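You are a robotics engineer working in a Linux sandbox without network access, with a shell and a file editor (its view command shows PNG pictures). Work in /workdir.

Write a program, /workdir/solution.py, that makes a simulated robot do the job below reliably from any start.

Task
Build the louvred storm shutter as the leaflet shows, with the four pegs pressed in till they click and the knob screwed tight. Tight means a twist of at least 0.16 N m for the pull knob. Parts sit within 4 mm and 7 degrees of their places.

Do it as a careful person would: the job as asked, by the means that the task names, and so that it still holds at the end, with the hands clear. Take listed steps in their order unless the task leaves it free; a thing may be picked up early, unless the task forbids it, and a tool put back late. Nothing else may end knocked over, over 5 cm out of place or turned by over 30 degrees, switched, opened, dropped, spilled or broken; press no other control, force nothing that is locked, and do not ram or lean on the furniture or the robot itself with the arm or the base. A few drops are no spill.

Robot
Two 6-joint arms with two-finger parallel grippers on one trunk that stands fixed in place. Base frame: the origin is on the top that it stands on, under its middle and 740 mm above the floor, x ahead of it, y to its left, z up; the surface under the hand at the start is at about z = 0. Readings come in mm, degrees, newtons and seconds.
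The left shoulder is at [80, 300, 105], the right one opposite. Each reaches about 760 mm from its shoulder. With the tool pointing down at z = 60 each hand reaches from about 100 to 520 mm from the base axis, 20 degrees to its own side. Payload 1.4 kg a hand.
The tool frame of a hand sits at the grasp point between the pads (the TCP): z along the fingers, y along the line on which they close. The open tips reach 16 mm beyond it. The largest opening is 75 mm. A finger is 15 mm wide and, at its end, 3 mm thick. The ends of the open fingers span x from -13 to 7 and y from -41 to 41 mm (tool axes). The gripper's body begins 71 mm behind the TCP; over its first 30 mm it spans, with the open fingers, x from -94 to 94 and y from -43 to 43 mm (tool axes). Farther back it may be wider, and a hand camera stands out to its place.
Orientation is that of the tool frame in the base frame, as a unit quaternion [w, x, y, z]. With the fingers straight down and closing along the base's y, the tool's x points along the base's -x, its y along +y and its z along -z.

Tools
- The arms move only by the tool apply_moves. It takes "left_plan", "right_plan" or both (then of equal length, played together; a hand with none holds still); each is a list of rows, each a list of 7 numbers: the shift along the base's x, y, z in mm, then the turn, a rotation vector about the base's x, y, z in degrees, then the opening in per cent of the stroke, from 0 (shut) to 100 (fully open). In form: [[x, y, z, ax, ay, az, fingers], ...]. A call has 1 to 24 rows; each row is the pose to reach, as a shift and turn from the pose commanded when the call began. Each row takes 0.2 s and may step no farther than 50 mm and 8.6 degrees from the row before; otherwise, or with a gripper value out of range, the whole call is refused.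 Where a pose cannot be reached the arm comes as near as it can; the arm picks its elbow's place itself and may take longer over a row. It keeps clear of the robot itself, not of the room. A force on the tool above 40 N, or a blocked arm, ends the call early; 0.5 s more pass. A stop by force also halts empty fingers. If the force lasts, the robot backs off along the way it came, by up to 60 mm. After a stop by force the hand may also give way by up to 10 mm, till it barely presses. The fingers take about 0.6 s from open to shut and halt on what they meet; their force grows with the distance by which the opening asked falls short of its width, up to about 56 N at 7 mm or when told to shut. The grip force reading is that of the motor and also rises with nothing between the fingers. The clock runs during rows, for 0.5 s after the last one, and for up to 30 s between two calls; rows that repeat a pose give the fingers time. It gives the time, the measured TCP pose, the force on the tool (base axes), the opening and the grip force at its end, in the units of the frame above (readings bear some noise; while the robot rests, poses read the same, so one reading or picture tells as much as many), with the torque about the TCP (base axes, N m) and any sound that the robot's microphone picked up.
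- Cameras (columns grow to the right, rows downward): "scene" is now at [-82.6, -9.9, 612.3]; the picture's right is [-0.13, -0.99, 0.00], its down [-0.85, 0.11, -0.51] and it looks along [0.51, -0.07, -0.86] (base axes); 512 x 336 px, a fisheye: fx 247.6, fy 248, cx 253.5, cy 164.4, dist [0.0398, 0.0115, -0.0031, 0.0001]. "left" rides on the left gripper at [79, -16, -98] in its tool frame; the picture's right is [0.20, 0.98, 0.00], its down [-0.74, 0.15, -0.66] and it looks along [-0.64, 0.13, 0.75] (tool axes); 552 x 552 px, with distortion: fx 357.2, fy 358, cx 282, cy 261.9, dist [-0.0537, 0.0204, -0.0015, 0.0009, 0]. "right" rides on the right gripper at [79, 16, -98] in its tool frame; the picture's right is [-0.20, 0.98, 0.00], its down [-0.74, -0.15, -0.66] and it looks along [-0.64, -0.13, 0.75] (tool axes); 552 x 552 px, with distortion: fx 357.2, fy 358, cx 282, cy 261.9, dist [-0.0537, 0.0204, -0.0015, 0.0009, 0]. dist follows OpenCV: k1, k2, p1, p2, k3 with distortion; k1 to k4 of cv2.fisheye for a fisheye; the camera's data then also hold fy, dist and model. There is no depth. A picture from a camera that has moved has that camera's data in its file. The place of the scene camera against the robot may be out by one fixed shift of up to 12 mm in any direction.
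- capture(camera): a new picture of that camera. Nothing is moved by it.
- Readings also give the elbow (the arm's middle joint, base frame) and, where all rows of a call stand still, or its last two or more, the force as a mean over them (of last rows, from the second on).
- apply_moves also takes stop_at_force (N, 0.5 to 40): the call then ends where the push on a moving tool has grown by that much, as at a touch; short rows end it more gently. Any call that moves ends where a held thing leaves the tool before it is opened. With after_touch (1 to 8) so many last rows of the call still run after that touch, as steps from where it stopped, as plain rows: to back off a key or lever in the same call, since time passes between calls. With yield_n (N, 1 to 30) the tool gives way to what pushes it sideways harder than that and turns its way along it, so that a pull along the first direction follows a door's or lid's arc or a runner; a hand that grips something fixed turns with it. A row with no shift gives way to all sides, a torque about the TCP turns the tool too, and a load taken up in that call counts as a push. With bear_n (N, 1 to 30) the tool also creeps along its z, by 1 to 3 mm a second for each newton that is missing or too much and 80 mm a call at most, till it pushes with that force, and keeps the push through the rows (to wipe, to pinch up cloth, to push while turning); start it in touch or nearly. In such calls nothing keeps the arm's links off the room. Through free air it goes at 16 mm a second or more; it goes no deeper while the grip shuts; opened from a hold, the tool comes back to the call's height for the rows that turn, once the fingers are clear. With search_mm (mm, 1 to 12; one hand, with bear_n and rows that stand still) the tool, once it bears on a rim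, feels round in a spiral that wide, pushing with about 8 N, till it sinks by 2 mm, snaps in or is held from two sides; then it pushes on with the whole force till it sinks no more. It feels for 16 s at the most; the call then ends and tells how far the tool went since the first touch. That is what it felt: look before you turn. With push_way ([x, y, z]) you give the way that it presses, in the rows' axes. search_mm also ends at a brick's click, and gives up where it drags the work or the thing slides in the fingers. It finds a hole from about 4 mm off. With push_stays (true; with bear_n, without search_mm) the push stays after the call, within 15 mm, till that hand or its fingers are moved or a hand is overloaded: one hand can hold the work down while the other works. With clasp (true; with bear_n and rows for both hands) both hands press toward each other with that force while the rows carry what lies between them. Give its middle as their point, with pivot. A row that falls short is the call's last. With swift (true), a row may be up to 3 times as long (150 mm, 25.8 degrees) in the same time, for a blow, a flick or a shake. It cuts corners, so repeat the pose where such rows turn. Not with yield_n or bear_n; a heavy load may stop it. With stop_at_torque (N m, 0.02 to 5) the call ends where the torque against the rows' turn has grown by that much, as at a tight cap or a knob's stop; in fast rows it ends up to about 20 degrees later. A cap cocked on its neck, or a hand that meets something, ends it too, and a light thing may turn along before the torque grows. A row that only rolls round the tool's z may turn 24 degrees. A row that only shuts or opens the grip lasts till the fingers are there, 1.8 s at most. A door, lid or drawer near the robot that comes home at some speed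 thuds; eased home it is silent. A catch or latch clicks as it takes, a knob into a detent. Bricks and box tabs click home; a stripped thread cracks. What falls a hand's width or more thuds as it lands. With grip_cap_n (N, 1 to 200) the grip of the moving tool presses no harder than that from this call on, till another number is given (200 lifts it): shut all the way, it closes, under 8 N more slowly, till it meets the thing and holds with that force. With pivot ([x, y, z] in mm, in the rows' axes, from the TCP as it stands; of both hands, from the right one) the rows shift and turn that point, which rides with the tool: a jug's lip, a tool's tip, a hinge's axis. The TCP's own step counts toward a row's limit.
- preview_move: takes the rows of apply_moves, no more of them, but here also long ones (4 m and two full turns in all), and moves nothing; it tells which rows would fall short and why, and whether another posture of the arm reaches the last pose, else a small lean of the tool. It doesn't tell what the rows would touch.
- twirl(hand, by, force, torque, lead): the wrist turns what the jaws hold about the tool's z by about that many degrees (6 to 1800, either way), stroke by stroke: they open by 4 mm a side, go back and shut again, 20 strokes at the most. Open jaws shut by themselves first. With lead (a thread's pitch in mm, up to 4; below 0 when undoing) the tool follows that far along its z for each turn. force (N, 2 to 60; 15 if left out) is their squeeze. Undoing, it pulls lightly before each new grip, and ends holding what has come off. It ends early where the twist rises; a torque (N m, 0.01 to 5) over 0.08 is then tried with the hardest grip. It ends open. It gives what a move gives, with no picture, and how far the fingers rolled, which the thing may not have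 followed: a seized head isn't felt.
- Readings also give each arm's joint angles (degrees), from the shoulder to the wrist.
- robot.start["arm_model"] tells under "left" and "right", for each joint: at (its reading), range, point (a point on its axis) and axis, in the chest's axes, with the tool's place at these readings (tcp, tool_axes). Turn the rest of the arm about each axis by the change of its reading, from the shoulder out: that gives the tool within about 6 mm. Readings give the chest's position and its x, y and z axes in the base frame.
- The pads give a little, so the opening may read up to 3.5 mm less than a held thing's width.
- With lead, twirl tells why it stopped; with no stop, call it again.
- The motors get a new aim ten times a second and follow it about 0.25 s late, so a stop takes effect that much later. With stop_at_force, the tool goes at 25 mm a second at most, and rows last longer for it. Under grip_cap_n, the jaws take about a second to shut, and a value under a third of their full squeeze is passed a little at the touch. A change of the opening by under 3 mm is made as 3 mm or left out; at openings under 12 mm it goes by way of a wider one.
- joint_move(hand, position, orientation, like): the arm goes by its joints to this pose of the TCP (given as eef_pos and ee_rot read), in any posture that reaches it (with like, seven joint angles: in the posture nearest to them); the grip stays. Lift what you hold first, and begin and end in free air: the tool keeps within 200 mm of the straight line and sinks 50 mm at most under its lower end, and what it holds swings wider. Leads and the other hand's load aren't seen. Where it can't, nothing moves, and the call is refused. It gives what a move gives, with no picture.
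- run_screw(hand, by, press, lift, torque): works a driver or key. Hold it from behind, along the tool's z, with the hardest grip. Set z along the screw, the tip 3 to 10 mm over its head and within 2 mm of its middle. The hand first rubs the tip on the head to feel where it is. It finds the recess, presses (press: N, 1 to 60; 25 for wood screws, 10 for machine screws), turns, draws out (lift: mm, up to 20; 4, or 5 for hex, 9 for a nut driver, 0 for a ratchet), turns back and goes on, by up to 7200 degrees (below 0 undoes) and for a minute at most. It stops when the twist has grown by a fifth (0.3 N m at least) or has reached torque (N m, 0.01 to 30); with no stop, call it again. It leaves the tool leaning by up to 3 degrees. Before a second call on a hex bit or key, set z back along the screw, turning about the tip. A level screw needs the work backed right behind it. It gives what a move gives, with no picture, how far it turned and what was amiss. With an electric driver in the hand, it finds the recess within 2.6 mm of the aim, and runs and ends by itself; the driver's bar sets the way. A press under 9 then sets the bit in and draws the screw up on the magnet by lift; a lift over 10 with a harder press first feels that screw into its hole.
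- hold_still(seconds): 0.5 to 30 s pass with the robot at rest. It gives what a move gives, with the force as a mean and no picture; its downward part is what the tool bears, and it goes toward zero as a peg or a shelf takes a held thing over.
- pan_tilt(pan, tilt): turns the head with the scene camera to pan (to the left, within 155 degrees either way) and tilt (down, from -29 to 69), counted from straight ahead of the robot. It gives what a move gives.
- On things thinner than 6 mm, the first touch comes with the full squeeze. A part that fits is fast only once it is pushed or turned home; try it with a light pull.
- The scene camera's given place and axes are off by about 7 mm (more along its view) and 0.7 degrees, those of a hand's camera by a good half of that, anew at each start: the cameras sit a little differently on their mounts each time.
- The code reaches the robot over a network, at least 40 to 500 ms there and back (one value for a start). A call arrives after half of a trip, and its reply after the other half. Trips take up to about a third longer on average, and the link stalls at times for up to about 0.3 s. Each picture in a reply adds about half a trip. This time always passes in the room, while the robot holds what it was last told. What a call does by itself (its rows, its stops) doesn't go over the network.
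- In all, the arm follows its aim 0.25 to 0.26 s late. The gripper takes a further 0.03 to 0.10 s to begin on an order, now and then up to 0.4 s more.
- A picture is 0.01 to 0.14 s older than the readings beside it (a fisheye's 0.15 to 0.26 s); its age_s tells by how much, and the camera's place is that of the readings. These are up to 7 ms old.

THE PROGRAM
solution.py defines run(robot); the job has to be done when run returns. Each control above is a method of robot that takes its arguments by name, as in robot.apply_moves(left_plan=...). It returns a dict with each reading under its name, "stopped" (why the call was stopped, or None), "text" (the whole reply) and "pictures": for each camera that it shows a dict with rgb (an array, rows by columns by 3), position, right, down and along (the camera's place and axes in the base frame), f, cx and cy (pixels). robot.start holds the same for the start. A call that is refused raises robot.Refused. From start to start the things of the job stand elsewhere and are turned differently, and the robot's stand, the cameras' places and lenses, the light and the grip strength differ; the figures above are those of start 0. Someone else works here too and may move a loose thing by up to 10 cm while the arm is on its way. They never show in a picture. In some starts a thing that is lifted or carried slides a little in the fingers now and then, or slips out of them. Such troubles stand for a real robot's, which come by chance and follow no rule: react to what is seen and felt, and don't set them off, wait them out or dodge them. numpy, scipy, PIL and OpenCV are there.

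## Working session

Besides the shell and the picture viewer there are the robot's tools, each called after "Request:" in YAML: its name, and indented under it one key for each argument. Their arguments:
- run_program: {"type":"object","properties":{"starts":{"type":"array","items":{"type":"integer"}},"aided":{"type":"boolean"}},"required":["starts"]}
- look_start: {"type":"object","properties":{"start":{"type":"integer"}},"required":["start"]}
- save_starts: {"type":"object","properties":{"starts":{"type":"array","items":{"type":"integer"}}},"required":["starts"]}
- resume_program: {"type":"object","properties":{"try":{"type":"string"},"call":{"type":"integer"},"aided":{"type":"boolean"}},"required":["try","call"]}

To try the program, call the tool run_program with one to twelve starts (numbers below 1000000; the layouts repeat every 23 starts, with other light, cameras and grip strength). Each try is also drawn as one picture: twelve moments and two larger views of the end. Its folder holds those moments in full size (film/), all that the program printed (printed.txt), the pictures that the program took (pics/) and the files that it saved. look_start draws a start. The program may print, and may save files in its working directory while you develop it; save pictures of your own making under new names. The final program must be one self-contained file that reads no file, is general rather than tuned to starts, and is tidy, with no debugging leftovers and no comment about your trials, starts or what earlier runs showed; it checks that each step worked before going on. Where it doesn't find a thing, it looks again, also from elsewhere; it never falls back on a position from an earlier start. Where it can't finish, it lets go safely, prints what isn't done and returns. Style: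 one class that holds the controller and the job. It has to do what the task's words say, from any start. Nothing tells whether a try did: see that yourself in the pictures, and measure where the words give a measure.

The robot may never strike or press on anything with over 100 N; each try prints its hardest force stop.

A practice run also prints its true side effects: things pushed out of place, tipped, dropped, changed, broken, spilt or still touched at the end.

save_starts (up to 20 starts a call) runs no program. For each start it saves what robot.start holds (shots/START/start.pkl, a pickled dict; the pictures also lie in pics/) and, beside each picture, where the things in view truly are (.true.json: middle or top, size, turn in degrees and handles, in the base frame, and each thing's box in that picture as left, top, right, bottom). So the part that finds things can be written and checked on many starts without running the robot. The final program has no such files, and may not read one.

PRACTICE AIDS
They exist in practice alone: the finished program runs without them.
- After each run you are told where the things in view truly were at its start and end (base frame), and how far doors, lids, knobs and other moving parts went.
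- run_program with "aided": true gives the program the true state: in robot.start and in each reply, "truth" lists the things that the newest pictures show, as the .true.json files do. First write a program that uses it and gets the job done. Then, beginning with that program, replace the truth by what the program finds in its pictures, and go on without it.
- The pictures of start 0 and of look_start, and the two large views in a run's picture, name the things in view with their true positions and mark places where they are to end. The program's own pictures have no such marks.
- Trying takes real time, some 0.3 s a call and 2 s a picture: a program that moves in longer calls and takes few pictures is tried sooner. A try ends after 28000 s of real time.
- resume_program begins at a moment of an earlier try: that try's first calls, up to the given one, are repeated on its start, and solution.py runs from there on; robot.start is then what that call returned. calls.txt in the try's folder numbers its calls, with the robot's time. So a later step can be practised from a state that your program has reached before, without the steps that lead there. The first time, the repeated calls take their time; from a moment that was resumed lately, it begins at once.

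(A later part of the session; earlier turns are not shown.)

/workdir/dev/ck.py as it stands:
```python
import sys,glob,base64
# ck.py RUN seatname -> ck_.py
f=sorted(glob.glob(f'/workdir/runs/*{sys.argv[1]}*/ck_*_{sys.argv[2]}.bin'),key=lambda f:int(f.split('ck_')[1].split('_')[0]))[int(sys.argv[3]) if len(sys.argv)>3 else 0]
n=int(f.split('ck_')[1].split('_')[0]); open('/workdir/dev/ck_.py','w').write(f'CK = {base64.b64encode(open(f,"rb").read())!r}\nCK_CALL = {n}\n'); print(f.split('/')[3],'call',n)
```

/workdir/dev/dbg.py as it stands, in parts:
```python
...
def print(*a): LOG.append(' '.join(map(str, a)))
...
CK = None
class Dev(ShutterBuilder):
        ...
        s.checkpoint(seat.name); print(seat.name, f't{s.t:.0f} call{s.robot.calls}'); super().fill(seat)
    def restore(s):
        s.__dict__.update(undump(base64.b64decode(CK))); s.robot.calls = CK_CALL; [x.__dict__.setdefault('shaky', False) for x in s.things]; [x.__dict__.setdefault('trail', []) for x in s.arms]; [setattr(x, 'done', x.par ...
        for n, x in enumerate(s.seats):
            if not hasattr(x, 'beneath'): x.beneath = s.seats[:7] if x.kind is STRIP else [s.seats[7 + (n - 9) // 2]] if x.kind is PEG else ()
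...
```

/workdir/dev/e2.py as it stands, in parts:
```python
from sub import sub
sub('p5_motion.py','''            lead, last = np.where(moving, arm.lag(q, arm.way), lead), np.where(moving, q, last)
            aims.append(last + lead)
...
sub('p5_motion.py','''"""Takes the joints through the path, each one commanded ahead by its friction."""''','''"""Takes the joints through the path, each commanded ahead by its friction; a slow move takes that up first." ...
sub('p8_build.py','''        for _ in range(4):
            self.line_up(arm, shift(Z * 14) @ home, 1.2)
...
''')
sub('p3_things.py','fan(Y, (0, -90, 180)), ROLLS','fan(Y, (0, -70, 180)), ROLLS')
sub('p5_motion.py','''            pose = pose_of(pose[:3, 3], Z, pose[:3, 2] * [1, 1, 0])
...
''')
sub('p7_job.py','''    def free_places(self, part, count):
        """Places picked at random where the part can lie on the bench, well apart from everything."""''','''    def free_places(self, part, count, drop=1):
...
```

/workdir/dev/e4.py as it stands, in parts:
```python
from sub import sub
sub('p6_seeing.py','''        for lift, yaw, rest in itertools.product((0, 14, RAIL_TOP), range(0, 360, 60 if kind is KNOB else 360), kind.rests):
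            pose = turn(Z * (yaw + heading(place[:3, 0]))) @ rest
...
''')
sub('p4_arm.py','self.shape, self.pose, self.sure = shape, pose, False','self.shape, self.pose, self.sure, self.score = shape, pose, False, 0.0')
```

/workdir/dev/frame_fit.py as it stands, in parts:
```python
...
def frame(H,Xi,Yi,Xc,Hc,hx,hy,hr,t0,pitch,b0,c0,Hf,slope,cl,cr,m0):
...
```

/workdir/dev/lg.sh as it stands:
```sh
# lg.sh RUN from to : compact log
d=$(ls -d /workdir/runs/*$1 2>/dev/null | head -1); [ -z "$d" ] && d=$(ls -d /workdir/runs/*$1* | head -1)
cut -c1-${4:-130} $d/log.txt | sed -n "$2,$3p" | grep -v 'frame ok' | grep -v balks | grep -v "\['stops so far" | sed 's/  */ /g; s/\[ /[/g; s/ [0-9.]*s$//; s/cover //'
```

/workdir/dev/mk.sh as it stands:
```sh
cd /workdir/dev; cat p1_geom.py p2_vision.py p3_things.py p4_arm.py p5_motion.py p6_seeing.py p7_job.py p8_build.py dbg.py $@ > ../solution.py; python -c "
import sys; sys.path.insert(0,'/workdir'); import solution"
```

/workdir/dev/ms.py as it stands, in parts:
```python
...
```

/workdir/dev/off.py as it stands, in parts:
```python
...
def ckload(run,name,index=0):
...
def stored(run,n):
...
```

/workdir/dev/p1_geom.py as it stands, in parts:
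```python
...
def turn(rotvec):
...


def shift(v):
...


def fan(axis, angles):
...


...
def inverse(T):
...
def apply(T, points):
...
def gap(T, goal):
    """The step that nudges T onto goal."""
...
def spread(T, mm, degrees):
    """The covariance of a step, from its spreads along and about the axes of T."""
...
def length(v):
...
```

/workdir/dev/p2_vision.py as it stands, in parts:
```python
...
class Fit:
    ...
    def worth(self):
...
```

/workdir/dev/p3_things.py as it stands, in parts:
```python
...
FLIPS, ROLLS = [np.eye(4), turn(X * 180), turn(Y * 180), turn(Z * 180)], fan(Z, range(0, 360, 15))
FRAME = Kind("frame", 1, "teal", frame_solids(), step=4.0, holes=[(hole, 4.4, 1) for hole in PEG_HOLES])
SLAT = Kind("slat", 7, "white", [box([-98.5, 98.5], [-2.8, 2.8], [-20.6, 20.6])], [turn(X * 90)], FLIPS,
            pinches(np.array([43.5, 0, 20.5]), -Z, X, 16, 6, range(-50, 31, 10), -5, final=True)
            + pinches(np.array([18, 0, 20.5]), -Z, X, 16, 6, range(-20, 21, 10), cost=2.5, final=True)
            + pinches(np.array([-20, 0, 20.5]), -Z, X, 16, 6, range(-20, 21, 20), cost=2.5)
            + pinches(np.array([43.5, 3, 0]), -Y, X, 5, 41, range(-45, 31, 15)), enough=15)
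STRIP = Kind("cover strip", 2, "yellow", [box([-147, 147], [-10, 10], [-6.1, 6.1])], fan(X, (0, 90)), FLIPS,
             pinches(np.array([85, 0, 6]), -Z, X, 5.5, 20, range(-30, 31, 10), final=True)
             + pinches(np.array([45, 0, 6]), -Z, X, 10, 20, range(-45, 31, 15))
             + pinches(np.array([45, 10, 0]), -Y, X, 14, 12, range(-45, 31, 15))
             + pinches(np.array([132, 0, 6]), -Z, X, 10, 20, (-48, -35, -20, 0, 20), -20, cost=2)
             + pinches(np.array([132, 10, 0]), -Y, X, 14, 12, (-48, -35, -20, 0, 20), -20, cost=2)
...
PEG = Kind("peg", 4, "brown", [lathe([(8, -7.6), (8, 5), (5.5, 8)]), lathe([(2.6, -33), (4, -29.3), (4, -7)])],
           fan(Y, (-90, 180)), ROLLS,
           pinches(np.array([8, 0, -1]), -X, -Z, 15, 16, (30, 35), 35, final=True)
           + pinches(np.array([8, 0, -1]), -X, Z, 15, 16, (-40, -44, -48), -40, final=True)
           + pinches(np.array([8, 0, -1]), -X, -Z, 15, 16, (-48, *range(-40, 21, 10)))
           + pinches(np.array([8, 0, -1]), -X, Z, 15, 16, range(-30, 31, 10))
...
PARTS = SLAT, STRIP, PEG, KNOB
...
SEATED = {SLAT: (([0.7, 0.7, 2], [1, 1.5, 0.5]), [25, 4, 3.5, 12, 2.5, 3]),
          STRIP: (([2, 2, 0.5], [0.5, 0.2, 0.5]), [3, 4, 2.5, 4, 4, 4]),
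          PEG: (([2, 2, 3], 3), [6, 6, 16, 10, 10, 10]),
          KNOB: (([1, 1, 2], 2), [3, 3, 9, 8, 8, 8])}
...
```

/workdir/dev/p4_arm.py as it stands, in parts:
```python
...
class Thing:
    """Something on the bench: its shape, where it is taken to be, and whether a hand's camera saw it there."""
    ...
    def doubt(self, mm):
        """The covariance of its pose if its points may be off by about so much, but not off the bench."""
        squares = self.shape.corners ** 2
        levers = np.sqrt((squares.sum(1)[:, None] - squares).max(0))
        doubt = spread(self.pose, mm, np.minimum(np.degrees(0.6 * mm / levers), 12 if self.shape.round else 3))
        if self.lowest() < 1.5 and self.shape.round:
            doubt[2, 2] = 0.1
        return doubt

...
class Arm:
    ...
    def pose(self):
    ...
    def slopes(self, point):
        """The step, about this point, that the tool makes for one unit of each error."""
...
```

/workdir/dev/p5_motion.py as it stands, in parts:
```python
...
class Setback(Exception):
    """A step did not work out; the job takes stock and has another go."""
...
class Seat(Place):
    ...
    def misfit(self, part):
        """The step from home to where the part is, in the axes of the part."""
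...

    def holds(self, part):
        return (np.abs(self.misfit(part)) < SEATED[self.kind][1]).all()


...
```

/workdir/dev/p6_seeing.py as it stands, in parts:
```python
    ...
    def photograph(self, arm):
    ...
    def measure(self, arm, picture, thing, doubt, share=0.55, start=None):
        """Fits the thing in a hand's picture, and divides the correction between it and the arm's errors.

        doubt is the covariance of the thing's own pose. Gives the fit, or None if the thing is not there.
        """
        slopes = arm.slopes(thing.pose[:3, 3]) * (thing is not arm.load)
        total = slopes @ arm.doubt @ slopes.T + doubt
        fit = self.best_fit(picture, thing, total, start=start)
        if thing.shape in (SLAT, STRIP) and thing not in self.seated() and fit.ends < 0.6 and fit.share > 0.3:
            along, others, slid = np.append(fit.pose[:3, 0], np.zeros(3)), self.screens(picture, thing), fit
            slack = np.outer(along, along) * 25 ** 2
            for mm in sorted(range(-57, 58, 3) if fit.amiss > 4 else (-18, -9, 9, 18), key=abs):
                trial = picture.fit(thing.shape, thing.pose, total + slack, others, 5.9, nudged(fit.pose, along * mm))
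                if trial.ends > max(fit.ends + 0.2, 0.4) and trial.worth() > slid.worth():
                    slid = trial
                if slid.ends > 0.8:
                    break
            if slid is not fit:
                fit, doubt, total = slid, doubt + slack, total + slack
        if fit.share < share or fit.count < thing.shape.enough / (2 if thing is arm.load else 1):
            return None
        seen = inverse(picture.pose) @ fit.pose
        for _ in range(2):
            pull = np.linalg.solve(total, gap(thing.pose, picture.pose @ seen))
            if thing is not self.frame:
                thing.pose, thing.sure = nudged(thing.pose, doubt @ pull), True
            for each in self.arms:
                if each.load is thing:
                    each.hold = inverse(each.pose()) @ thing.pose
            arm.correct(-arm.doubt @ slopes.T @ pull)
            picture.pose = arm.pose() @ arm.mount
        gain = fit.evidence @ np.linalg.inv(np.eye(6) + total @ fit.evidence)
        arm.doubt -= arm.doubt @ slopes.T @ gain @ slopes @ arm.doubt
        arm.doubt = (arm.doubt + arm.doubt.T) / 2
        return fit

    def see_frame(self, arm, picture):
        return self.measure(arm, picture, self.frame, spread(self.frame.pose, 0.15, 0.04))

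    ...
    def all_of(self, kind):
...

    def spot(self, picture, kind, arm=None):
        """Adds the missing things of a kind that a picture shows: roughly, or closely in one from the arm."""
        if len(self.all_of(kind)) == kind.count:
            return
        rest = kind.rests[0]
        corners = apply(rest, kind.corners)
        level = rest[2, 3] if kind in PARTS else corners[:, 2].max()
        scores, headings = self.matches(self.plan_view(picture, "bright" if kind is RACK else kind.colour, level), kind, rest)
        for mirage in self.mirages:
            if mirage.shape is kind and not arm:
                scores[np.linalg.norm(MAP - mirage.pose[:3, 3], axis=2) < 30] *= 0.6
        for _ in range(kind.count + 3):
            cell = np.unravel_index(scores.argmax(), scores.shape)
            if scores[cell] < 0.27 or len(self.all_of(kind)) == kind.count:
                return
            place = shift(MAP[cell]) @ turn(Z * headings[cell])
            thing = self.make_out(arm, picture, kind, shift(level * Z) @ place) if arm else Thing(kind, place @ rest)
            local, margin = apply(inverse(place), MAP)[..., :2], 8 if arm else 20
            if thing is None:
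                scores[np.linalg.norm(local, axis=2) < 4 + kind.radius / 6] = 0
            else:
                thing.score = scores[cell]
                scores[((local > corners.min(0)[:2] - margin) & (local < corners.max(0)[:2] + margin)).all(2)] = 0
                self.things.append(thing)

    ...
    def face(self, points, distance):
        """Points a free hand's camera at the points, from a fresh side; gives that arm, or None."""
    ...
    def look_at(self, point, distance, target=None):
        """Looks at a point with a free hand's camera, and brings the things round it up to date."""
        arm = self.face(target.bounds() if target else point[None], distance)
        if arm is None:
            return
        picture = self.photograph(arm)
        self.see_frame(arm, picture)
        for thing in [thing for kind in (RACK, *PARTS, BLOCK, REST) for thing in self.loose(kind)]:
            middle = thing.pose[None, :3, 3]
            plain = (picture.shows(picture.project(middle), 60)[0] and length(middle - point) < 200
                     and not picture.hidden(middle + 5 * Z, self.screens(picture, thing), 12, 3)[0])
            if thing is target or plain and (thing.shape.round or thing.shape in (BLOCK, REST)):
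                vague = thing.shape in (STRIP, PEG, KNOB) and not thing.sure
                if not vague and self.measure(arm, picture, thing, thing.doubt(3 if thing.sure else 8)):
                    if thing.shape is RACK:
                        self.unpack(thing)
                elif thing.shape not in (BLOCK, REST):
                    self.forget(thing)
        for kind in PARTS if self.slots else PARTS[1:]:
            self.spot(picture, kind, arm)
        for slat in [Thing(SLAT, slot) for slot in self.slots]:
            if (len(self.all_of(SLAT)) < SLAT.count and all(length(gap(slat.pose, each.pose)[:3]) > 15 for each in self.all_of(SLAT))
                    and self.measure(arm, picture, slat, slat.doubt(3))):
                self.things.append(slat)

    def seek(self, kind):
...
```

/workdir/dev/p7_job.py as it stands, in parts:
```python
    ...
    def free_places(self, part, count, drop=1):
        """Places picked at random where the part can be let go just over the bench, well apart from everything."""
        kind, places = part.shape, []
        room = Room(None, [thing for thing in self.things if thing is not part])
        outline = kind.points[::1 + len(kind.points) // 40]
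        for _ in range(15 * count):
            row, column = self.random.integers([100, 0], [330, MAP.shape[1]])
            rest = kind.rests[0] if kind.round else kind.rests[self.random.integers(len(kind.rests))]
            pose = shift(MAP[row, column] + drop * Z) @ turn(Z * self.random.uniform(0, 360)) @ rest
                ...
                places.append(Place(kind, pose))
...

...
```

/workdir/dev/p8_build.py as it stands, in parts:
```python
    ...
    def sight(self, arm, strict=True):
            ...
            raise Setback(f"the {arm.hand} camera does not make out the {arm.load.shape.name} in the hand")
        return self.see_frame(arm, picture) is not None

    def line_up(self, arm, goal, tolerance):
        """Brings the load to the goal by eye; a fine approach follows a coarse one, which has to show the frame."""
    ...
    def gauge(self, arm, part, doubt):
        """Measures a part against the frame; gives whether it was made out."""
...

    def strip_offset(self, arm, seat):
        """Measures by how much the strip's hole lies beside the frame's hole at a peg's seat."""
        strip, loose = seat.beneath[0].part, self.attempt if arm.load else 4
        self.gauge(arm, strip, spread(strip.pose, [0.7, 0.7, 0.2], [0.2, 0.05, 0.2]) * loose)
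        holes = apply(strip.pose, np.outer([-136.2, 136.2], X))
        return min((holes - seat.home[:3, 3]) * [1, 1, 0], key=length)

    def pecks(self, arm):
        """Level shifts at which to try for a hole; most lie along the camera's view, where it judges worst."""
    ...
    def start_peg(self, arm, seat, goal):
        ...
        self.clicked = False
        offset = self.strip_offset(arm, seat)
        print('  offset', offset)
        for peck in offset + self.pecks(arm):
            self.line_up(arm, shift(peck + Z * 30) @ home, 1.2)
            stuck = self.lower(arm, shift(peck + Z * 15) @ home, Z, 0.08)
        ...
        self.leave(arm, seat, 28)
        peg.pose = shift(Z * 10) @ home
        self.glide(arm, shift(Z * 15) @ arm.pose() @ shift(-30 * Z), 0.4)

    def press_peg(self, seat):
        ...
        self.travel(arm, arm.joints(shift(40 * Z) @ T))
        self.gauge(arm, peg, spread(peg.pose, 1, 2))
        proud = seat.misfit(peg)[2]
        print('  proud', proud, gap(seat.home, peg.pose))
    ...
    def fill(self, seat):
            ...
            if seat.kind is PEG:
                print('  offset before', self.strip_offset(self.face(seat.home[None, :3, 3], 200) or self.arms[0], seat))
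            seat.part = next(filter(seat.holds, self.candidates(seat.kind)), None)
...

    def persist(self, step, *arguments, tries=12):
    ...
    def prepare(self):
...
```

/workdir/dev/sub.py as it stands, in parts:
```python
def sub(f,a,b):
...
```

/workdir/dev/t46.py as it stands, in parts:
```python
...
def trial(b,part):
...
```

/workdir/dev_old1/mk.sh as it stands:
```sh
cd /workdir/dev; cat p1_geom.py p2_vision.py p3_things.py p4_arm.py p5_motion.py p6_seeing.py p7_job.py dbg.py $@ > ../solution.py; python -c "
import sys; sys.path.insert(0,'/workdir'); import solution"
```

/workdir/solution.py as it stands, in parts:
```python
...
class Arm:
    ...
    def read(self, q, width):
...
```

View /workdir/v/a.png

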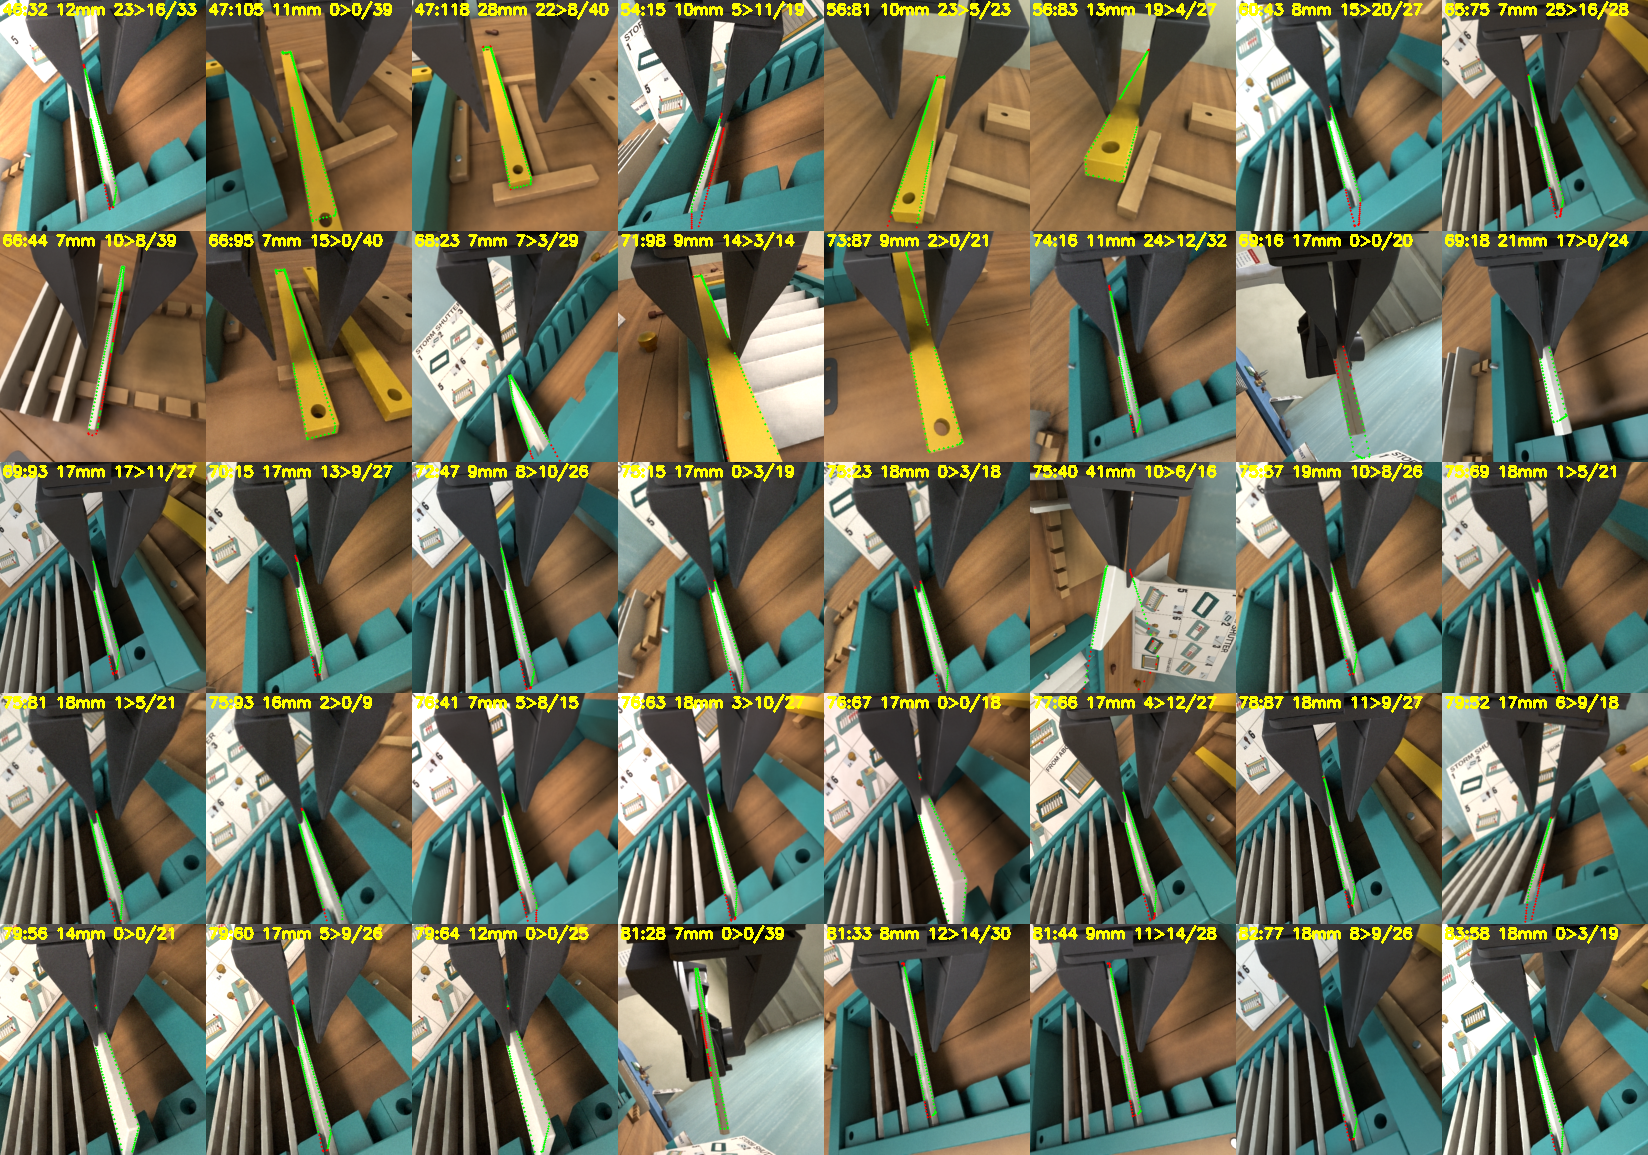

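```bash
cd /workdir/dev; sh lg.sh 041_start91 44 66 120; sh lg.sh 041_start91 138 158 120; python ms.py 5 0.55 041_start91:19,20,21,22,23,24,72,73,74,75
```

```text
 miss 5.0 [-0.18 3.09 -3.12 0.31 0.2 0.3 ]
 lowered [1.61 -1.83 1.1 0.21 0.09 -0.23]
 lowered [1.78 -1.79 0.46 0.24 -0.25 -0.59]
 lowered [1.1 -1.92 1.23 -0.06 -0.68 -0.42]
 lowered [0.65 -0.41 0.6 0.24 -0.26 -0.08]
 #21 r slat* ok n50 0.86/0.6 x40 d [37.1 0.6 -0.1 -0. -0. 0.1]
 now [37.31 -19.84 22.52 0.11 -0.26 -0.01] [29.79 30.47]
 lowered [29.95 -22.61 21.07 0.75 -5. -7.3 ]
 #22 r slat NO n21 0.20/0.0 x3 d [0. -0.5 0.2 0.2 -0.1 -0.2]
 #23 l slat NO n27 0.20/0.2 x4 d [0.1 0.2 -0.1 -0.1 -0.2 -0.3]
 #24 l slat NO n23 0.12/0.4 x5 d [0.7 -0.7 -0.2 0.2 -0.1 -0.2]
 #25 l slat NO n20 0.15/0.0 x7 d [0. -0.2 0. 0.1 -0.1 -0.2]
 forget slat [315. 21. 24.]
SETBACK the slat is not in its seat
slat 2 t241 call121
 look_at [315. 21. 10.] None
 miss 15.0 [5.27 -6.32 -1.31 -0.48 -3.56 -3.52]
 #48 r slat* ok n77 0.89/0.6 x5 d [0.2 0.2 -0.3 0.1 0.1 -0. ]
 miss 6.4 [3.13 -4.2 -1.85 -1.4 -0.83 -0.56]
 #49 r slat* ok n77 0.88/0.8 x1 d [0.1 0.1 -0.2 0.1 0.1 0. ]
 miss 6.0 [2.11 -3.27 -2.85 -1.21 -0.74 -0.4 ]
 lowered [-0.37 2.21 4.8 1.6 0.55 0.05]
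 lowered [3.59 4.02 3.17 1.81 -0.04 -0.4 ]
 lowered [0.31 4.96 3.98 1.52 0.11 0.07]
 lowered [-1.61 -3.27 12.03 1.34 0.65 0.03]
 #50 r slat* ok n71 0.83/0.8 x1 d [-0.2 -0. 0.1 -0.1 -0.1 0.3]
 now [-2.57 -22.82 34.97 1.25 0.65 0.28] [42.6 40.29]
 lowered [-2.13 4.9 0.04 0.81 0.18 0.62]
SETBACK the slat does not go into its slots
slat 2 t624 call289
 plan @[308. -54.]>Rh>@[315. 14.] t624
 #51 r slat* ok n86 1.00/1.0 x1 d [-0.2 1. -1.4 -0.4 0.5 0.5]
```

View /workdir/v/a.png

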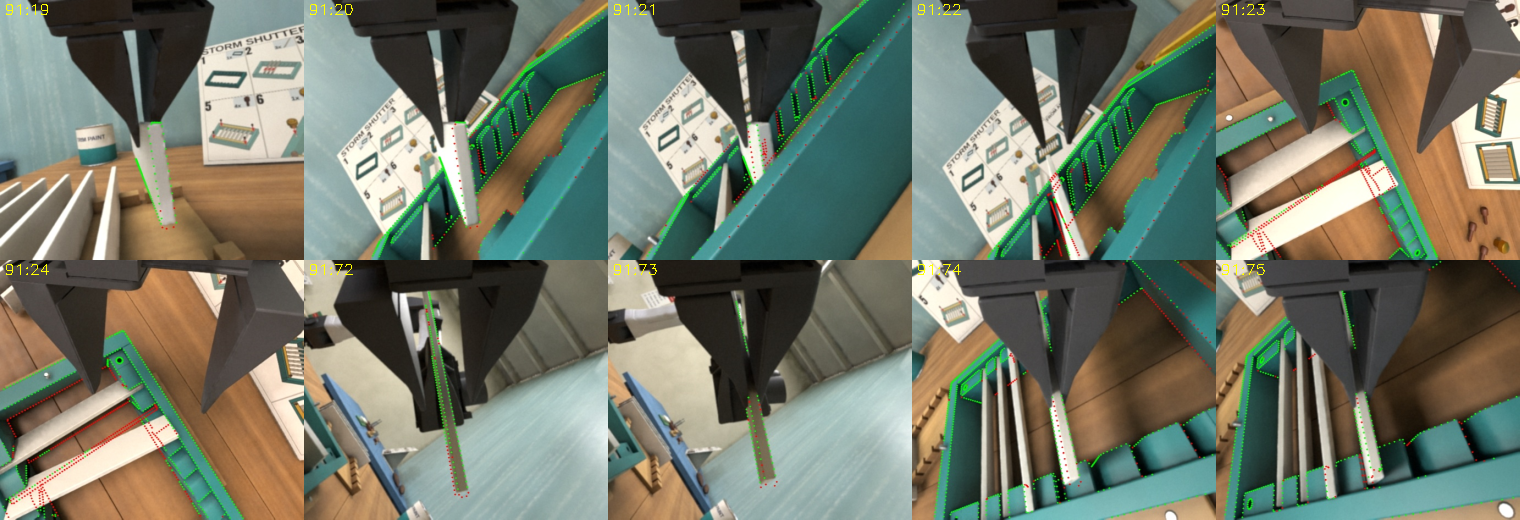

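```bash
cd /workdir/dev; cat sub.py; cat > e.py <<'E'
from sub import sub
# stricter slides for held parts
sub('p6_seeing.py','''            slack = np.outer(along, along) * 25 ** 2
''','''            slack, least = np.outer(along, along) * 25 ** 2, (0.65, 0.8) if holders else (0.4, 0)
''')
sub('p6_seeing.py','''                if trial.ends > max(fit.ends + 0.2, 0.4) and trial.worth() > slid.worth():''',
'''                if trial.ends > max(fit.ends + 0.2, least[0]) and trial.share > least[1] and trial.worth() > slid.worth():''')
sub('p6_seeing.py','''        total = slopes @ arm.doubt @ slopes.T + doubt
        fit =''','''        total, holders = slopes @ arm.doubt @ slopes.T + doubt, [each for each in self.arms if each.load is thing]
        fit =''')
sub('p6_seeing.py','''            for each in self.arms:
                if each.load is thing:
                    each.hold = inverse(each.pose()) @ thing.pose
''','''            for holder in holders:
                holder.hold = inverse(holder.pose()) @ thing.pose
''')
# calibration
sub('p6_seeing.py','''    def see_frame(self, arm, picture):
        return self.measure(arm, picture, self.frame, spread(self.frame.pose, 0.15, 0.04))''',
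'''    def see_frame(self, arm, picture, share=0.55):
        return self.measure(arm, picture, self.frame, spread(self.frame.pose, 0.15, 0.04), share)''')
sub('p6_seeing.py','''self.see_frame(arm, picture) is not None
            if good == 3''','''self.see_frame(arm, picture, max(0.8 - 0.05 * self.attempt, 0.5)) is not None
            if good == 3''')
sub('p4_arm.py','''            doubt[2, 2] = 0.1
        return doubt''','''            doubt[2, 2] = 0.1
        return doubt if self.shape in PARTS else spread(self.pose, [mm, mm, 0.4], [0.1, 0.1, 0.4 * mm])''')
# slats on edge, rack slots first
sub('p3_things.py','''[-20.6, 20.6])], [turn(X * 90)], FLIPS,''','''[-20.6, 20.6])], fan(X, (90, 0)), FLIPS,''')
sub('p7_job.py','''            rest = kind.rests[0] if kind.round else kind.rests[self.random.integers(len(kind.rests))]''',
'''            rest = kind.rests[self.random.integers(2) if kind is STRIP else 0]''')
sub('p6_seeing.py','''        for slat in [Thing(SLAT, slot) for slot in self.slots]:
            if (len(self.all_of(SLAT)) < SLAT.count and all(length(gap(slat.pose, each.pose)[:3]) > 15 for each in self.all_of(SLAT))
                    and self.measure(arm, picture, slat, slat.doubt(3))):
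                self.things.append(slat)
''','')
sub('p6_seeing.py','''    def spot(self, picture, kind, arm=None):
        """Adds the missing things of a kind that a picture shows: roughly, or closely in one from the arm."""
''','''    def count_rack(self, arm, picture):
        """Adds the missing slats that a close picture shows standing in the rack."""
        def missing(slat):
            known = self.all_of(SLAT)
            return len(known) < SLAT.count and all(length(gap(slat.pose, each.pose)[:3]) > 15 for each in known)

        for slat in [Thing(SLAT, slot) for slot in self.slots]:
            if missing(slat) and self.measure(arm, picture, slat, slat.doubt(3), 0.6) and missing(slat):
                self.things.append(slat)

    def spot(self, picture, kind, arm=None):
        """Adds the missing things of a kind that a picture shows: roughly, or closely in one from the arm."""
        if kind is SLAT:
            self.count_rack(arm, picture)
''')
# strip follows the peg
sub('p8_build.py','''    def strip_offset(self, arm, seat):
        """Measures by how much the strip's hole lies beside the frame's hole at a peg's seat."""
        strip, loose = seat.beneath[0].part, self.attempt if arm.load else 4
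        self.gauge(arm, strip, spread(strip.pose, [0.7, 0.7, 0.2], [0.2, 0.05, 0.2]) * loose)
        holes = apply(strip.pose, np.outer([-136.2, 136.2], X))
        return min((holes - seat.home[:3, 3]) * [1, 1, 0], key=length)
''','''    def see_strip(self, arm, seat):
        """Measures the strip under a peg's seat; it lies loose, and a peg may drag it aside."""
        strip, picture = seat.beneath[0].part, self.photograph(arm)
        self.see_frame(arm, picture)
        for loose, share in ((2, 0.7), (10, 0.75), (2, 0.55)):
            if self.measure(arm, picture, strip, spread(strip.pose, [0.8, 0.7 * loose, 0.2], [0.2, 0.05, 0.2 * loose]), share):
                break
        print('  offset', seat.offset())
''')
sub('p8_build.py','''        offset = self.strip_offset(arm, seat)
        print('  offset', offset)
        for peck in offset + self.pecks(arm):
            self.line_up(''','''        for peck in self.pecks(arm):
            self.see_strip(arm, seat)
            peck += seat.offset()
            self.line_up(''')
sub('p8_build.py','''        peg.pose = shift(Z * 10) @ home
''','''        peg.pose, below = shift(Z * 10) @ home, seat.beneath[0]
        below.part.pose = below.home
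''')
sub('p8_build.py','''        self.gauge(arm, peg, spread(peg.pose, 1, 2))
        proud =''','''        self.see_strip(arm, seat)
        if not seat.holds(peg):
            seat.part = None
            raise Setback("the peg stands beside the strip")
        self.gauge(arm, peg, spread(peg.pose, 1, 2))
        proud =''')
sub('p8_build.py','''                print('  offset before', self.strip_offset(self.face(seat.home[None, :3, 3], 200) or self.arms[0], seat))''',
'''                self.see_strip(self.face(seat.home[None, :3, 3], 200) or self.arms[0], seat)''')
sub('p5_motion.py','''    def holds(self, part):
        return (np.abs(self.misfit(part)) < SEATED[self.kind][1]).all()''','''    def offset(self):
        """At a peg's seat: by how much the strip's hole lies beside the frame's."""
        holes = apply(self.beneath[0].part.pose, np.outer([-136.2, 136.2], X))
        return min((holes - self.home[:3, 3]) * [1, 1, 0], key=length)

    def holds(self, part):
        threaded = self.kind is not PEG or length(self.offset()) < 8
        return threaded and (np.abs(self.misfit(part)) < SEATED[self.kind][1]).all()''')
E
python e.py; grep -n "def spread" -A8 p1_geom.py; sh lg.sh 041_start87 575 640 110
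```

```text
def sub(f,a,b):
    f='/workdir/dev/'+f; s=open(f).read(); assert a in s,(f,a[:80]); open(f,'w').write(s.replace(a,b))
98:def spread(T, mm, degrees):
99-    """The covariance of a step, from its spreads along and about the axes of T."""
100-    R = np.kron(np.eye(2), T[:3, :3])
101-    return R @ np.diag(np.concatenate([np.broadcast_to(mm, 3), np.broadcast_to(degrees, 3)]) ** 2.0) @ R.T
102-
103-
104-def length(v):
105-    return float(np.linalg.norm(v))
106-
 in hole 8.0 [0.5 0.7 8.56 0.29 -0.6 -0.05]
 #179 r peg ok n34 0.74/0.8 x5 d [0.8 0.6 0.5 -0.9 -0.6 0.1]
 seated [0.75 0.62 10.48 -0.91 -0.59 0. ]
 press with right 2.057836384401778 9.999999999999975 [0. -3.88 -4.31 0.02 0.02 0.01]
 #180 r peg ok n53 0.96/1.0 x1 d [-0.2 0.8 -0. 0.5 0.2 0.1]
 proud 10.484970957240108 [0.54 1.39 10.48 0.64 -0.72 -179.84]
 width 14.5
 press 4 [0.43 0.53 8.41 0.08 0.02 -0.03] [0.6, 0.1, 5.5]
 press 7 [0.83 0.06 4.69 -0.08 0.29 -0.11] [-0.1, 0.4, 8.0]
 press 10 [0.62 -0.16 2.96 -0.07 0.29 -0.11] [-0.1, 1.6, 13.9]
 TEXT 1447.3 ['heard: snap']
 press 13 [0.26 0.23 -1.68 -0.21 0.29 0.07] [0.1, -0.7, 15.0]
 press 16 [-0.35 -0.6 -2.53 -0.29 0.5 -0.01] [1.0, 1.7, 21.7]
 #181 r peg ok n43 0.84/0.9 x1 d [0.2 0.2 0.4 0. 0. -0. ]
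 seated [0.14 0.16 0.39 0.02 0.02 0. ]
peg 4 t1454 call1050
 #182 r strip ok n188 0.94/1.0 x1 d [-0.8 -0.3 0.2 -0. -0.2 0.5]
 offset before [0.61 0.43 -0. ]
 plan @[335. -744.]>R49>@[172. -586.]>R4>@[224. -408.] t1457
 #183 r peg ok n98 0.84/0.9 x1 d [0. -0.1 -0. 0.6 -1.9 -0.1]
 #184 r peg ok n109 0.90/0.9 x1 d [-0.5 -0.1 0.1 -0.1 -0. 0.3]
 #185 r peg* ok n85 0.86/0.9 x1 d [0.2 -0.3 -0.1 -1.3 -0.3 -0.3]
 plan @[329. -736.]>Rh>@[206. -572.]>R1>@[224. -408.] t1479
 #186 r peg* ok n87 0.87/0.9 x1 d [-0.4 -0.2 0.9 0.3 -0.5 -0.2]
 #187 r peg ok n89 0.74/0.7 x7 d [-1.3 -1.1 -0. -1.2 -0.3 -1.3]
 plan @[204. -577.]>R0>@[224. -408.] t1496
 #188 r peg ok n61 0.70/0.8 x7 d [-2. -1.1 -0.1 -3.1 -3.3 -0.4]
 #189 r peg ok n72 0.85/0.8 x1 d [-1.1 -0.1 -0.3 0.2 -0.2 -0.4]
 #190 r peg* ok n56 0.93/0.9 x1 d [-0.5 -0.4 -1.2 0.6 -0.9 -0.1]
 plan @[212. -572.]>Rh>@[224. -408.] t1512
 #191 r peg* ok n58 0.97/1.0 x1 d [0. -0.2 -0. -0.8 -0.6 0.1]
 miss 19.4 [-0.34 0.03 -19.23 0.55 0.97 -0.04]
 #192 r peg* ok n65 0.97/1.0 x1 d [-0.1 -0.1 0.1 -0.3 -0.3 0. ]
 miss 1.2 [-0.57 0.48 -0.47 0.31 0.55 0.14]
 #193 r strip ok n69 1.00/1.0 x1 d [-1. 0.5 -0.2 -0. -0.1 -0.1]
 offset [-0.56 0.88 -0. ]
 #194 r peg* ok n61 0.91/1.0 x1 d [-0.1 0. -0.1 -0.4 -0.4 0. ]
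 miss 12.7 [-1.05 1.33 -12.37 0.63 0.94 0.11]
 #195 r peg* ok n57 0.86/1.0 x1 d [-0.2 0.2 -0. -0.2 -0.2 0. ]
 miss 1.0 [-0.73 -0.2 -0.33 0.1 0.33 0.04]
 lowered [4.05 -1.05 9.42 -0.53 -1.36 0.3 ]
 lowered [0.09 -0.11 -0.39 0.09 -0.21 -0.22]
 #196 r peg* ok n59 0.89/0.9 x1 d [-0. -0.1 0.6 0.6 0.4 -0.1]
```

```bash
cd /workdir/dev; cat > e.py <<'E'
from sub import sub
sub('p4_arm.py','''        doubt = spread(self.pose, mm, np.minimum(np.degrees(0.6 * mm / levers), 12 if self.shape.round else 3))
''','''        degrees = np.minimum(np.degrees(0.6 * mm / levers), 12 if self.shape.round else 3)
        if self.shape not in PARTS:
            return spread(self.pose, [mm, mm, 0.4], degrees * [0.05, 0.05, 1])
        doubt = spread(self.pose, mm, degrees)
''')
sub('p4_arm.py','''        return doubt if self.shape in PARTS else spread(self.pose, [mm, mm, 0.4], [0.1, 0.1, 0.4 * mm])''','''        return doubt''')
E
python e.py; cat t43.py; ls ../runs/041_start86/ck_* | xargs -n1 basename | tr '\n' ' '; sh lg.sh 041_start86 1 20 110;  sh lg.sh 041_start86 44 66 110
```

```text
# t43 RUN seat idx kind n,n,n : re-run spot on stored pictures
from off import *
b=ckload(sys.argv[1],sys.argv[2],int(sys.argv[3])); kind={'peg':PEG,'strip':STRIP,'knob':KNOB,'slat':SLAT}[sys.argv[4]]; V=len(sys.argv)>6
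real=b.best_fit
def bf(*a,**k):
    f=real(*a,**k)
    if V: print(f'{f.share:.2f}/{f.ends:.1f} n{f.count}',f.pose[:3,3].round(),end=' | ')
    return f
b.best_fit=bf
for n in map(int,sys.argv[5].split(',')):
    for k in b.loose(kind): b.things.remove(k)
    e,p=stored(sys.argv[1],n); a=b.arms[e['hand']=='right']; a.q=e['q']; a.width=e['width']; a.load=None; p.pose=a.pose()@a.mount
    b.see_frame(a,p); b.spot(p,kind,a); print('\n>',n,[(t.pose[:3,3].round().tolist(),round(float(t.pose[2,2]),2),round(float(t.score),2),t.shaky) for t in b.loose(kind)])
if V: print([(getattr(t.shape,'name','?'),t.pose[:3,3].round().tolist(),t.sure) for t in b.things if t.shape in (REST,BLOCK)])
ck_109_slat2.bin ck_121_slat2.bin ck_162_slat3.bin ck_201_slat4.bin ck_208_slat4.bin ck_224_slat4.bin ck_237_slat4.bin ck_255_slat4.bin ck_268_slat4.bin ck_281_slat4.bin ck_293_slat4.bin ck_303_slat4.bin ck_322_slat4.bin ck_328_slat4.bin ck_332_slat4.bin ck_37_slat1.bin ck_78_slat2.bin  survey [('?', [604.0, -247.0]), ('frame', [321.0, -169.0]), ('strip', [342.0, -420.0]), ('cover strip'
 #2 l frame NO n251 0.32/0.4 x17 d [-1.2 5.7 -3.5 1.8 -1.1 -2.8]
slat 1 t96 call37
 look_at [410. 202. 40.] rack of slats
 #9 l frame NO n0 0.00/0.0 x3 d [0. 0. 0. 0. 0. 0.]
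 #9 l rack of slats ok n953 0.95/0.8 x1 d [-5.4 12. -10.7 0.8 0.9 -0.5]
 look_at [461. 136. 19.] slat
 #10 l frame NO n0 0.00/0.0 x3 d [0. 0. 0. 0. 0. 0.]
 #10 l slat ok n220 0.97/1.0 x1 d [2.6 -0.1 -1.3 0.1 -0.3 -0.1]
 plan @[464. 136.]>R2>@[321. -74.] t106
 #11 r slat ok n208 0.87/0.9 x1 d [7.4 -6.9 8.9 -0.1 -0.2 0.5]
 #12 r slat ok n184 0.91/0.9 x1 d [0. -0.6 0.7 -0.1 0. -0.1]
 #13 r slat* ok n91 0.98/1.0 x1 d [0.4 0.2 1.4 0.5 -0.3 -0.1]
 plan @[464. 129.]>Rh>@[321. -74.] t131
 #19 l slat ok n77 1.00/1.0 x1 d [3.9 -3.3 3.7 0.4 0.2 -0.1]
 plan @[411. 208.]>R1>@[321. -108.] t177
 #20 r slat ok n179 0.94/0.8 x1 d [-0.4 -5.4 0.1 -1.5 -1.3 0.4]
 #21 r slat ok n197 0.92/0.9 x1 d [-0.6 -0.2 -0.4 -0.3 -0.1 0. ]
 #22 r slat* ok n110 0.90/0.7 x1 d [0.9 0.5 -1.3 -0.1 0.2 -0.3]
 plan @[409. 205.]>Rh>@[321. -108.] t199
 TEXT 202.9 ['stopped in row 9 (right hand): the held thing left the tool; the commanded pose is now the mea
SETBACK the right arm was stopped: stopped in row 9 (right hand): the held thing left the tool; the commanded 
 forget slat [423. 38. 155.]
slat 2 t203 call109
 look_at [423. 38. 10.] None
 #23 l slat ok n41 0.55/0.2 x50 d [-5.3 11.2 -1.1 -0.7 -0.6 -4.7]
 look_at [460. 138. 8.] slat
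 #24 l slat ok n66 0.99/0.2 x5 d [-3.3 4.1 -4.1 0. 0.3 0.2]
SETBACK no hand can bring a slat to its seat
slat 2 t256 call121
 look_at [456. 142. 4.] slat
 #25 l frame NO n0 0.00/0.0 x2 d [0. 0. 0. 0. 0. 0.]
 #25 l slat NO n53 0.47/0.1 x46 d [-6.1 -14.4 1.3 0.3 -0.5 -1.5]
 forget slat [456. 142. 4.]
 #25 l slat NO n16 0.07/0.0 x4 d [0.6 -0.9 0.2 0.2 0.2 0.1]
```

```bash
cd /workdir/dev; cat > t54.py <<'E'
from off import *
b=ckload(sys.argv[1],sys.argv[2],int(sys.argv[3])); import copy
print([(t.pose[:3,3].round().tolist()) for t in b.loose(SLAT)])
for n in map(int,sys.argv[4].split(',')):
    before=list(b.things); t0=time.time()
    e,p=stored(sys.argv[1],n); a=b.arms[e['hand']=='right']; a.q=e['q']; a.width=e['width']; a.load=None; p.pose=a.pose()@a.mount
    b.see_frame(a,p); b.spot(p,SLAT,a); print('>',n,[(t.pose[:3,3].round().tolist(),round(float(t.pose[2,2]),2),t.shaky) for t in b.things if t not in before],f'{time.time()-t0:.1f}s'); b.things=before
E
python t54.py 041_start86 slat2 1 23,24,25,26,27; python ms.py 5 0.5 041_start86:23,24,25,26,27; grep -n "slat" ../runs/041_start86/*.txt | grep -i "end\|true" | head -3
```

```text
[[448.0, 152.0, 27.0], [431.0, 179.0, 33.0], [389.0, 237.0, 21.0], [371.0, 262.0, 21.0], [353.0, 287.0, 22.0]]
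> 23 [([429.0, 186.0, 20.0], 1.0, False)] 0.4s
> 24 [([395.0, 77.0, 27.0], 1.0, False)] 3.9s
> 25 [] 58.7s
> 26 [] 52.1s
> 27 [([392.0, 83.0, 26.0], 1.0, True)] 8.0s
```

View /workdir/v/a.png

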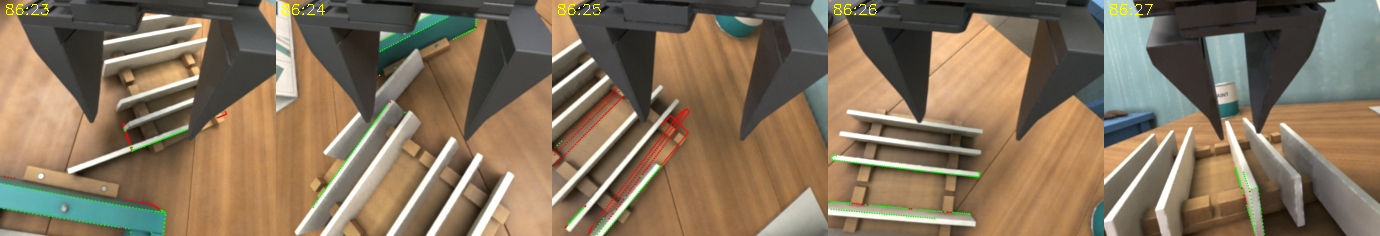

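```bash
cd /workdir/dev; cat > e.py <<'E'
from sub import sub
sub('p6_seeing.py','''            known = self.all_of(SLAT)
            return len(known) < SLAT.count and all(length(gap(slat.pose, each.pose)[:3]) > 15 for each in known)
''','''            known = [np.abs(apply(inverse(slat.pose), each.pose[:3, 3])) for each in self.all_of(SLAT)]
            return len(known) < SLAT.count and not any((offset < [60, 15, 25]).all() for offset in known)
''')
E
python e.py; python ck.py 041_start87 peg4 0; sh mk.sh ck_.py; python -c "import ast;ast.parse(open('/workdir/solution.py').read())"
```

```text
041_start87 call 1050
```

Request:
resume_program:
  try: "041_start87"
  call: 1050

```text
start 87: the program ran to its end; ended at 1656 s after 85 calls; force stops 0; side effects: none; picture: runs/042_start87/film.png
truly, at the start (base frame, mm): louvre slat middle [215.0, 189.0, 29.0], turned -90.0 degrees; louvre slat middle [215.0, 158.0, 29.0], turned -90.0 degrees; louvre slat middle [215.0, 127.0, 29.0], turned -90.0 degrees; louvre slat middle [215.0, 96.0, 29.0], turned -90.0 degrees; louvre slat middle [215.0, 65.0, 29.0], turned -90.0 degrees; louvre slat middle [215.0, 34.0, 29.0], turned -90.0 degrees; louvre slat middle [215.0, 3.0, 29.0], turned -90.0 degrees; cover strip middle [320.0, -477.0, 14.0], turned 179.0 degrees; cover strip middle [590.0, -597.0, 6.0], turned 84.0 degrees; shutter peg middle [184.0, -574.0, 8.0], turned 123.0 degrees; shutter peg middle [227.0, -736.0, 8.0], turned 34.0 degrees; shutter peg middle [484.0, -425.0, 8.0], turned 58.0 degrees; pull knob middle [51.0, -536.0, 14.0], turned 81.0 degrees; shutter frame middle [313.0, -260.0, 30.0], turned -90.0 degrees; bead rest middle [360.0, -536.0, 7.0], turned -85.0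 degrees; slat holder middle [215.0, 96.0, 11.0], turned -90.0 degrees
truly, at the end (base frame, mm): louvre slat middle [312.0, -362.0, 23.0], turned -90.0 degrees; louvre slat middle [313.0, -328.0, 23.0], turned -90.0 degrees; louvre slat middle [312.0, -294.0, 23.0], turned -90.0 degrees; louvre slat middle [313.0, -260.0, 23.0], turned -90.0 degrees; louvre slat middle [313.0, -226.0, 23.0], turned -90.0 degrees; louvre slat middle [312.0, -192.0, 23.0], turned -90.0 degrees; louvre slat middle [312.0, -158.0, 23.0], turned -90.0 degrees; cover strip middle [401.0, -260.0, 48.0], turned -90.0 degrees; cover strip middle [223.0, -259.0, 48.0], turned 90.0 degrees; shutter peg middle [331.0, -720.0, 8.0], turned -140.0 degrees; shutter peg middle [401.0, -396.0, 48.0], turned -132.0 degrees
l1122
SETBACK no hand can bring a slat to its seat
slat 1 t1628 call1126
SETBACK no hand can bring a slat to its seat
Not done, as no hand can bring a slat to its seat: slat 1, slat 2, slat 3, slat 4, slat 5, slat 6, slat 7, cover strip 1, cover strip 2, peg 1, peg 2, peg 3, peg 4, knob
END t 1655.8
```

```bash
cd /workdir/dev; cut -c1-200 ck_.py; cat x11.py; sh lg.sh 042_start87 1 14 110
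```

```text
CK = b'eJzs3GdAFMn2N2CQYM6YFTEAiooiiIow1QRBQCQjRnIUAQFzQlFUxIw5Yg6YMevUmHPEHDEHDKiomF+W6cPu9v9672wzUPvieT6MVxaLrqrfqa4uZm68+uw1air5ktUDwwLiUvqkNEtWi/EbnJKsGeMXGRjVPyUxJbRUslbkwP7RQw3lXzL0iQ4L6BcRlJJcx
CK_CALL = 1050
class Dev(Dev):
    def build(s):
        if not CK: s.prepare()
        for seat in s.seats[7:]:
            if seat.name == 'peg 1' and not s.all_of(REST): s.survey()
            if not seat.done: s.persist(s.fill, seat, tries=2)
 survey [('?', [590.0, -222.0]), ('frame', [315.0, -273.0]), ('strip', [227.0, -271.0]), ('cover strip'
 #184 l frame NO n205 0.71/0.9 x2 d [-1.4 0.7 -0.9 0.2 0.2 -0. ]
slat 1 t1531 call1090
SETBACK no hand can bring a slat to its seat
slat 1 t1531 call1090
 look_at [314. -376. 24.] slat
 #190 r slat ok n154 0.98/0.0 x5 d [0.1 0.6 -8.6 1.3 -0.3 0.2]
```

```bash
cd /workdir/dev; cat > e.py <<'E'
from sub import sub
sub('dbg.py','''    def restore(s):''','''    def prepare(s):
        if not CK: super().prepare()
    def restore(s):''')
E
python e.py; cat > x20.py <<'E'
class Dev(Dev):
    def build(s):
        for seat in s.seats:
            if not seat.done: s.persist(s.fill, seat, tries=5); break
E
sh mk.sh ck_.py x20.py
```

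```text
(no output)
```

Request:
resume_program:
  try: "041_start87"
  call: 1050

```text
start 87: the program ran to its end; ended at 1599 s after 186 calls; force stops 0; side effects: none; picture: runs/043_start87/film.png
truly, at the start (base frame, mm): louvre slat middle [215.0, 189.0, 29.0], turned -90.0 degrees; louvre slat middle [215.0, 158.0, 29.0], turned -90.0 degrees; louvre slat middle [215.0, 127.0, 29.0], turned -90.0 degrees; louvre slat middle [215.0, 96.0, 29.0], turned -90.0 degrees; louvre slat middle [215.0, 65.0, 29.0], turned -90.0 degrees; louvre slat middle [215.0, 34.0, 29.0], turned -90.0 degrees; louvre slat middle [215.0, 3.0, 29.0], turned -90.0 degrees; cover strip middle [320.0, -477.0, 14.0], turned 179.0 degrees; cover strip middle [590.0, -597.0, 6.0], turned 84.0 degrees; shutter peg middle [184.0, -574.0, 8.0], turned 123.0 degrees; shutter peg middle [227.0, -736.0, 8.0], turned 34.0 degrees; shutter peg middle [484.0, -425.0, 8.0], turned 58.0 degrees; pull knob middle [51.0, -536.0, 14.0], turned 81.0 degrees; shutter frame middle [313.0, -260.0, 30.0], turned -90.0 degrees; bead rest middle [360.0, -536.0, 7.0], turned -85.0 degrees; slat holder middle [215.0, 96.0, 11.0], turned -90.0 degrees
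truly, at the end (base frame, mm): louvre slat middle [312.0, -362.0, 23.0], turned -90.0 degrees; louvre slat middle [313.0, -328.0, 23.0], turned -90.0 degrees; louvre slat middle [312.0, -294.0, 23.0], turned -90.0 degrees; louvre slat middle [313.0, -260.0, 23.0], turned -90.0 degrees; louvre slat middle [313.0, -226.0, 23.0], turned -90.0 degrees; louvre slat middle [312.0, -192.0, 23.0], turned -90.0 degrees; louvre slat middle [312.0, -158.0, 23.0], turned -90.0 degrees; cover strip middle [401.0, -260.0, 48.0], turned -90.0 degrees; cover strip middle [223.0, -259.0, 48.0], turned 90.0 degrees; shutter peg middle [223.0, -396.0, 48.0], turned 74.0 degrees; shutter peg middle [223.0, -124.0, 48.0], turned 147.0 degrees; shutter peg middle [401.0, -396.0, 48.0], turned -132.0 degrees; shutter frame middle [312.0, -260.0, 30.0], turned -90.0 degrees; bead rest middle [360.0, -536.0, 7.0], turned -85.0 degrees; peg block middle [293.0, -645.0, 11.0], turned -90.0 degrees
peg 4 t1454 call1050
END t 1598.5
```

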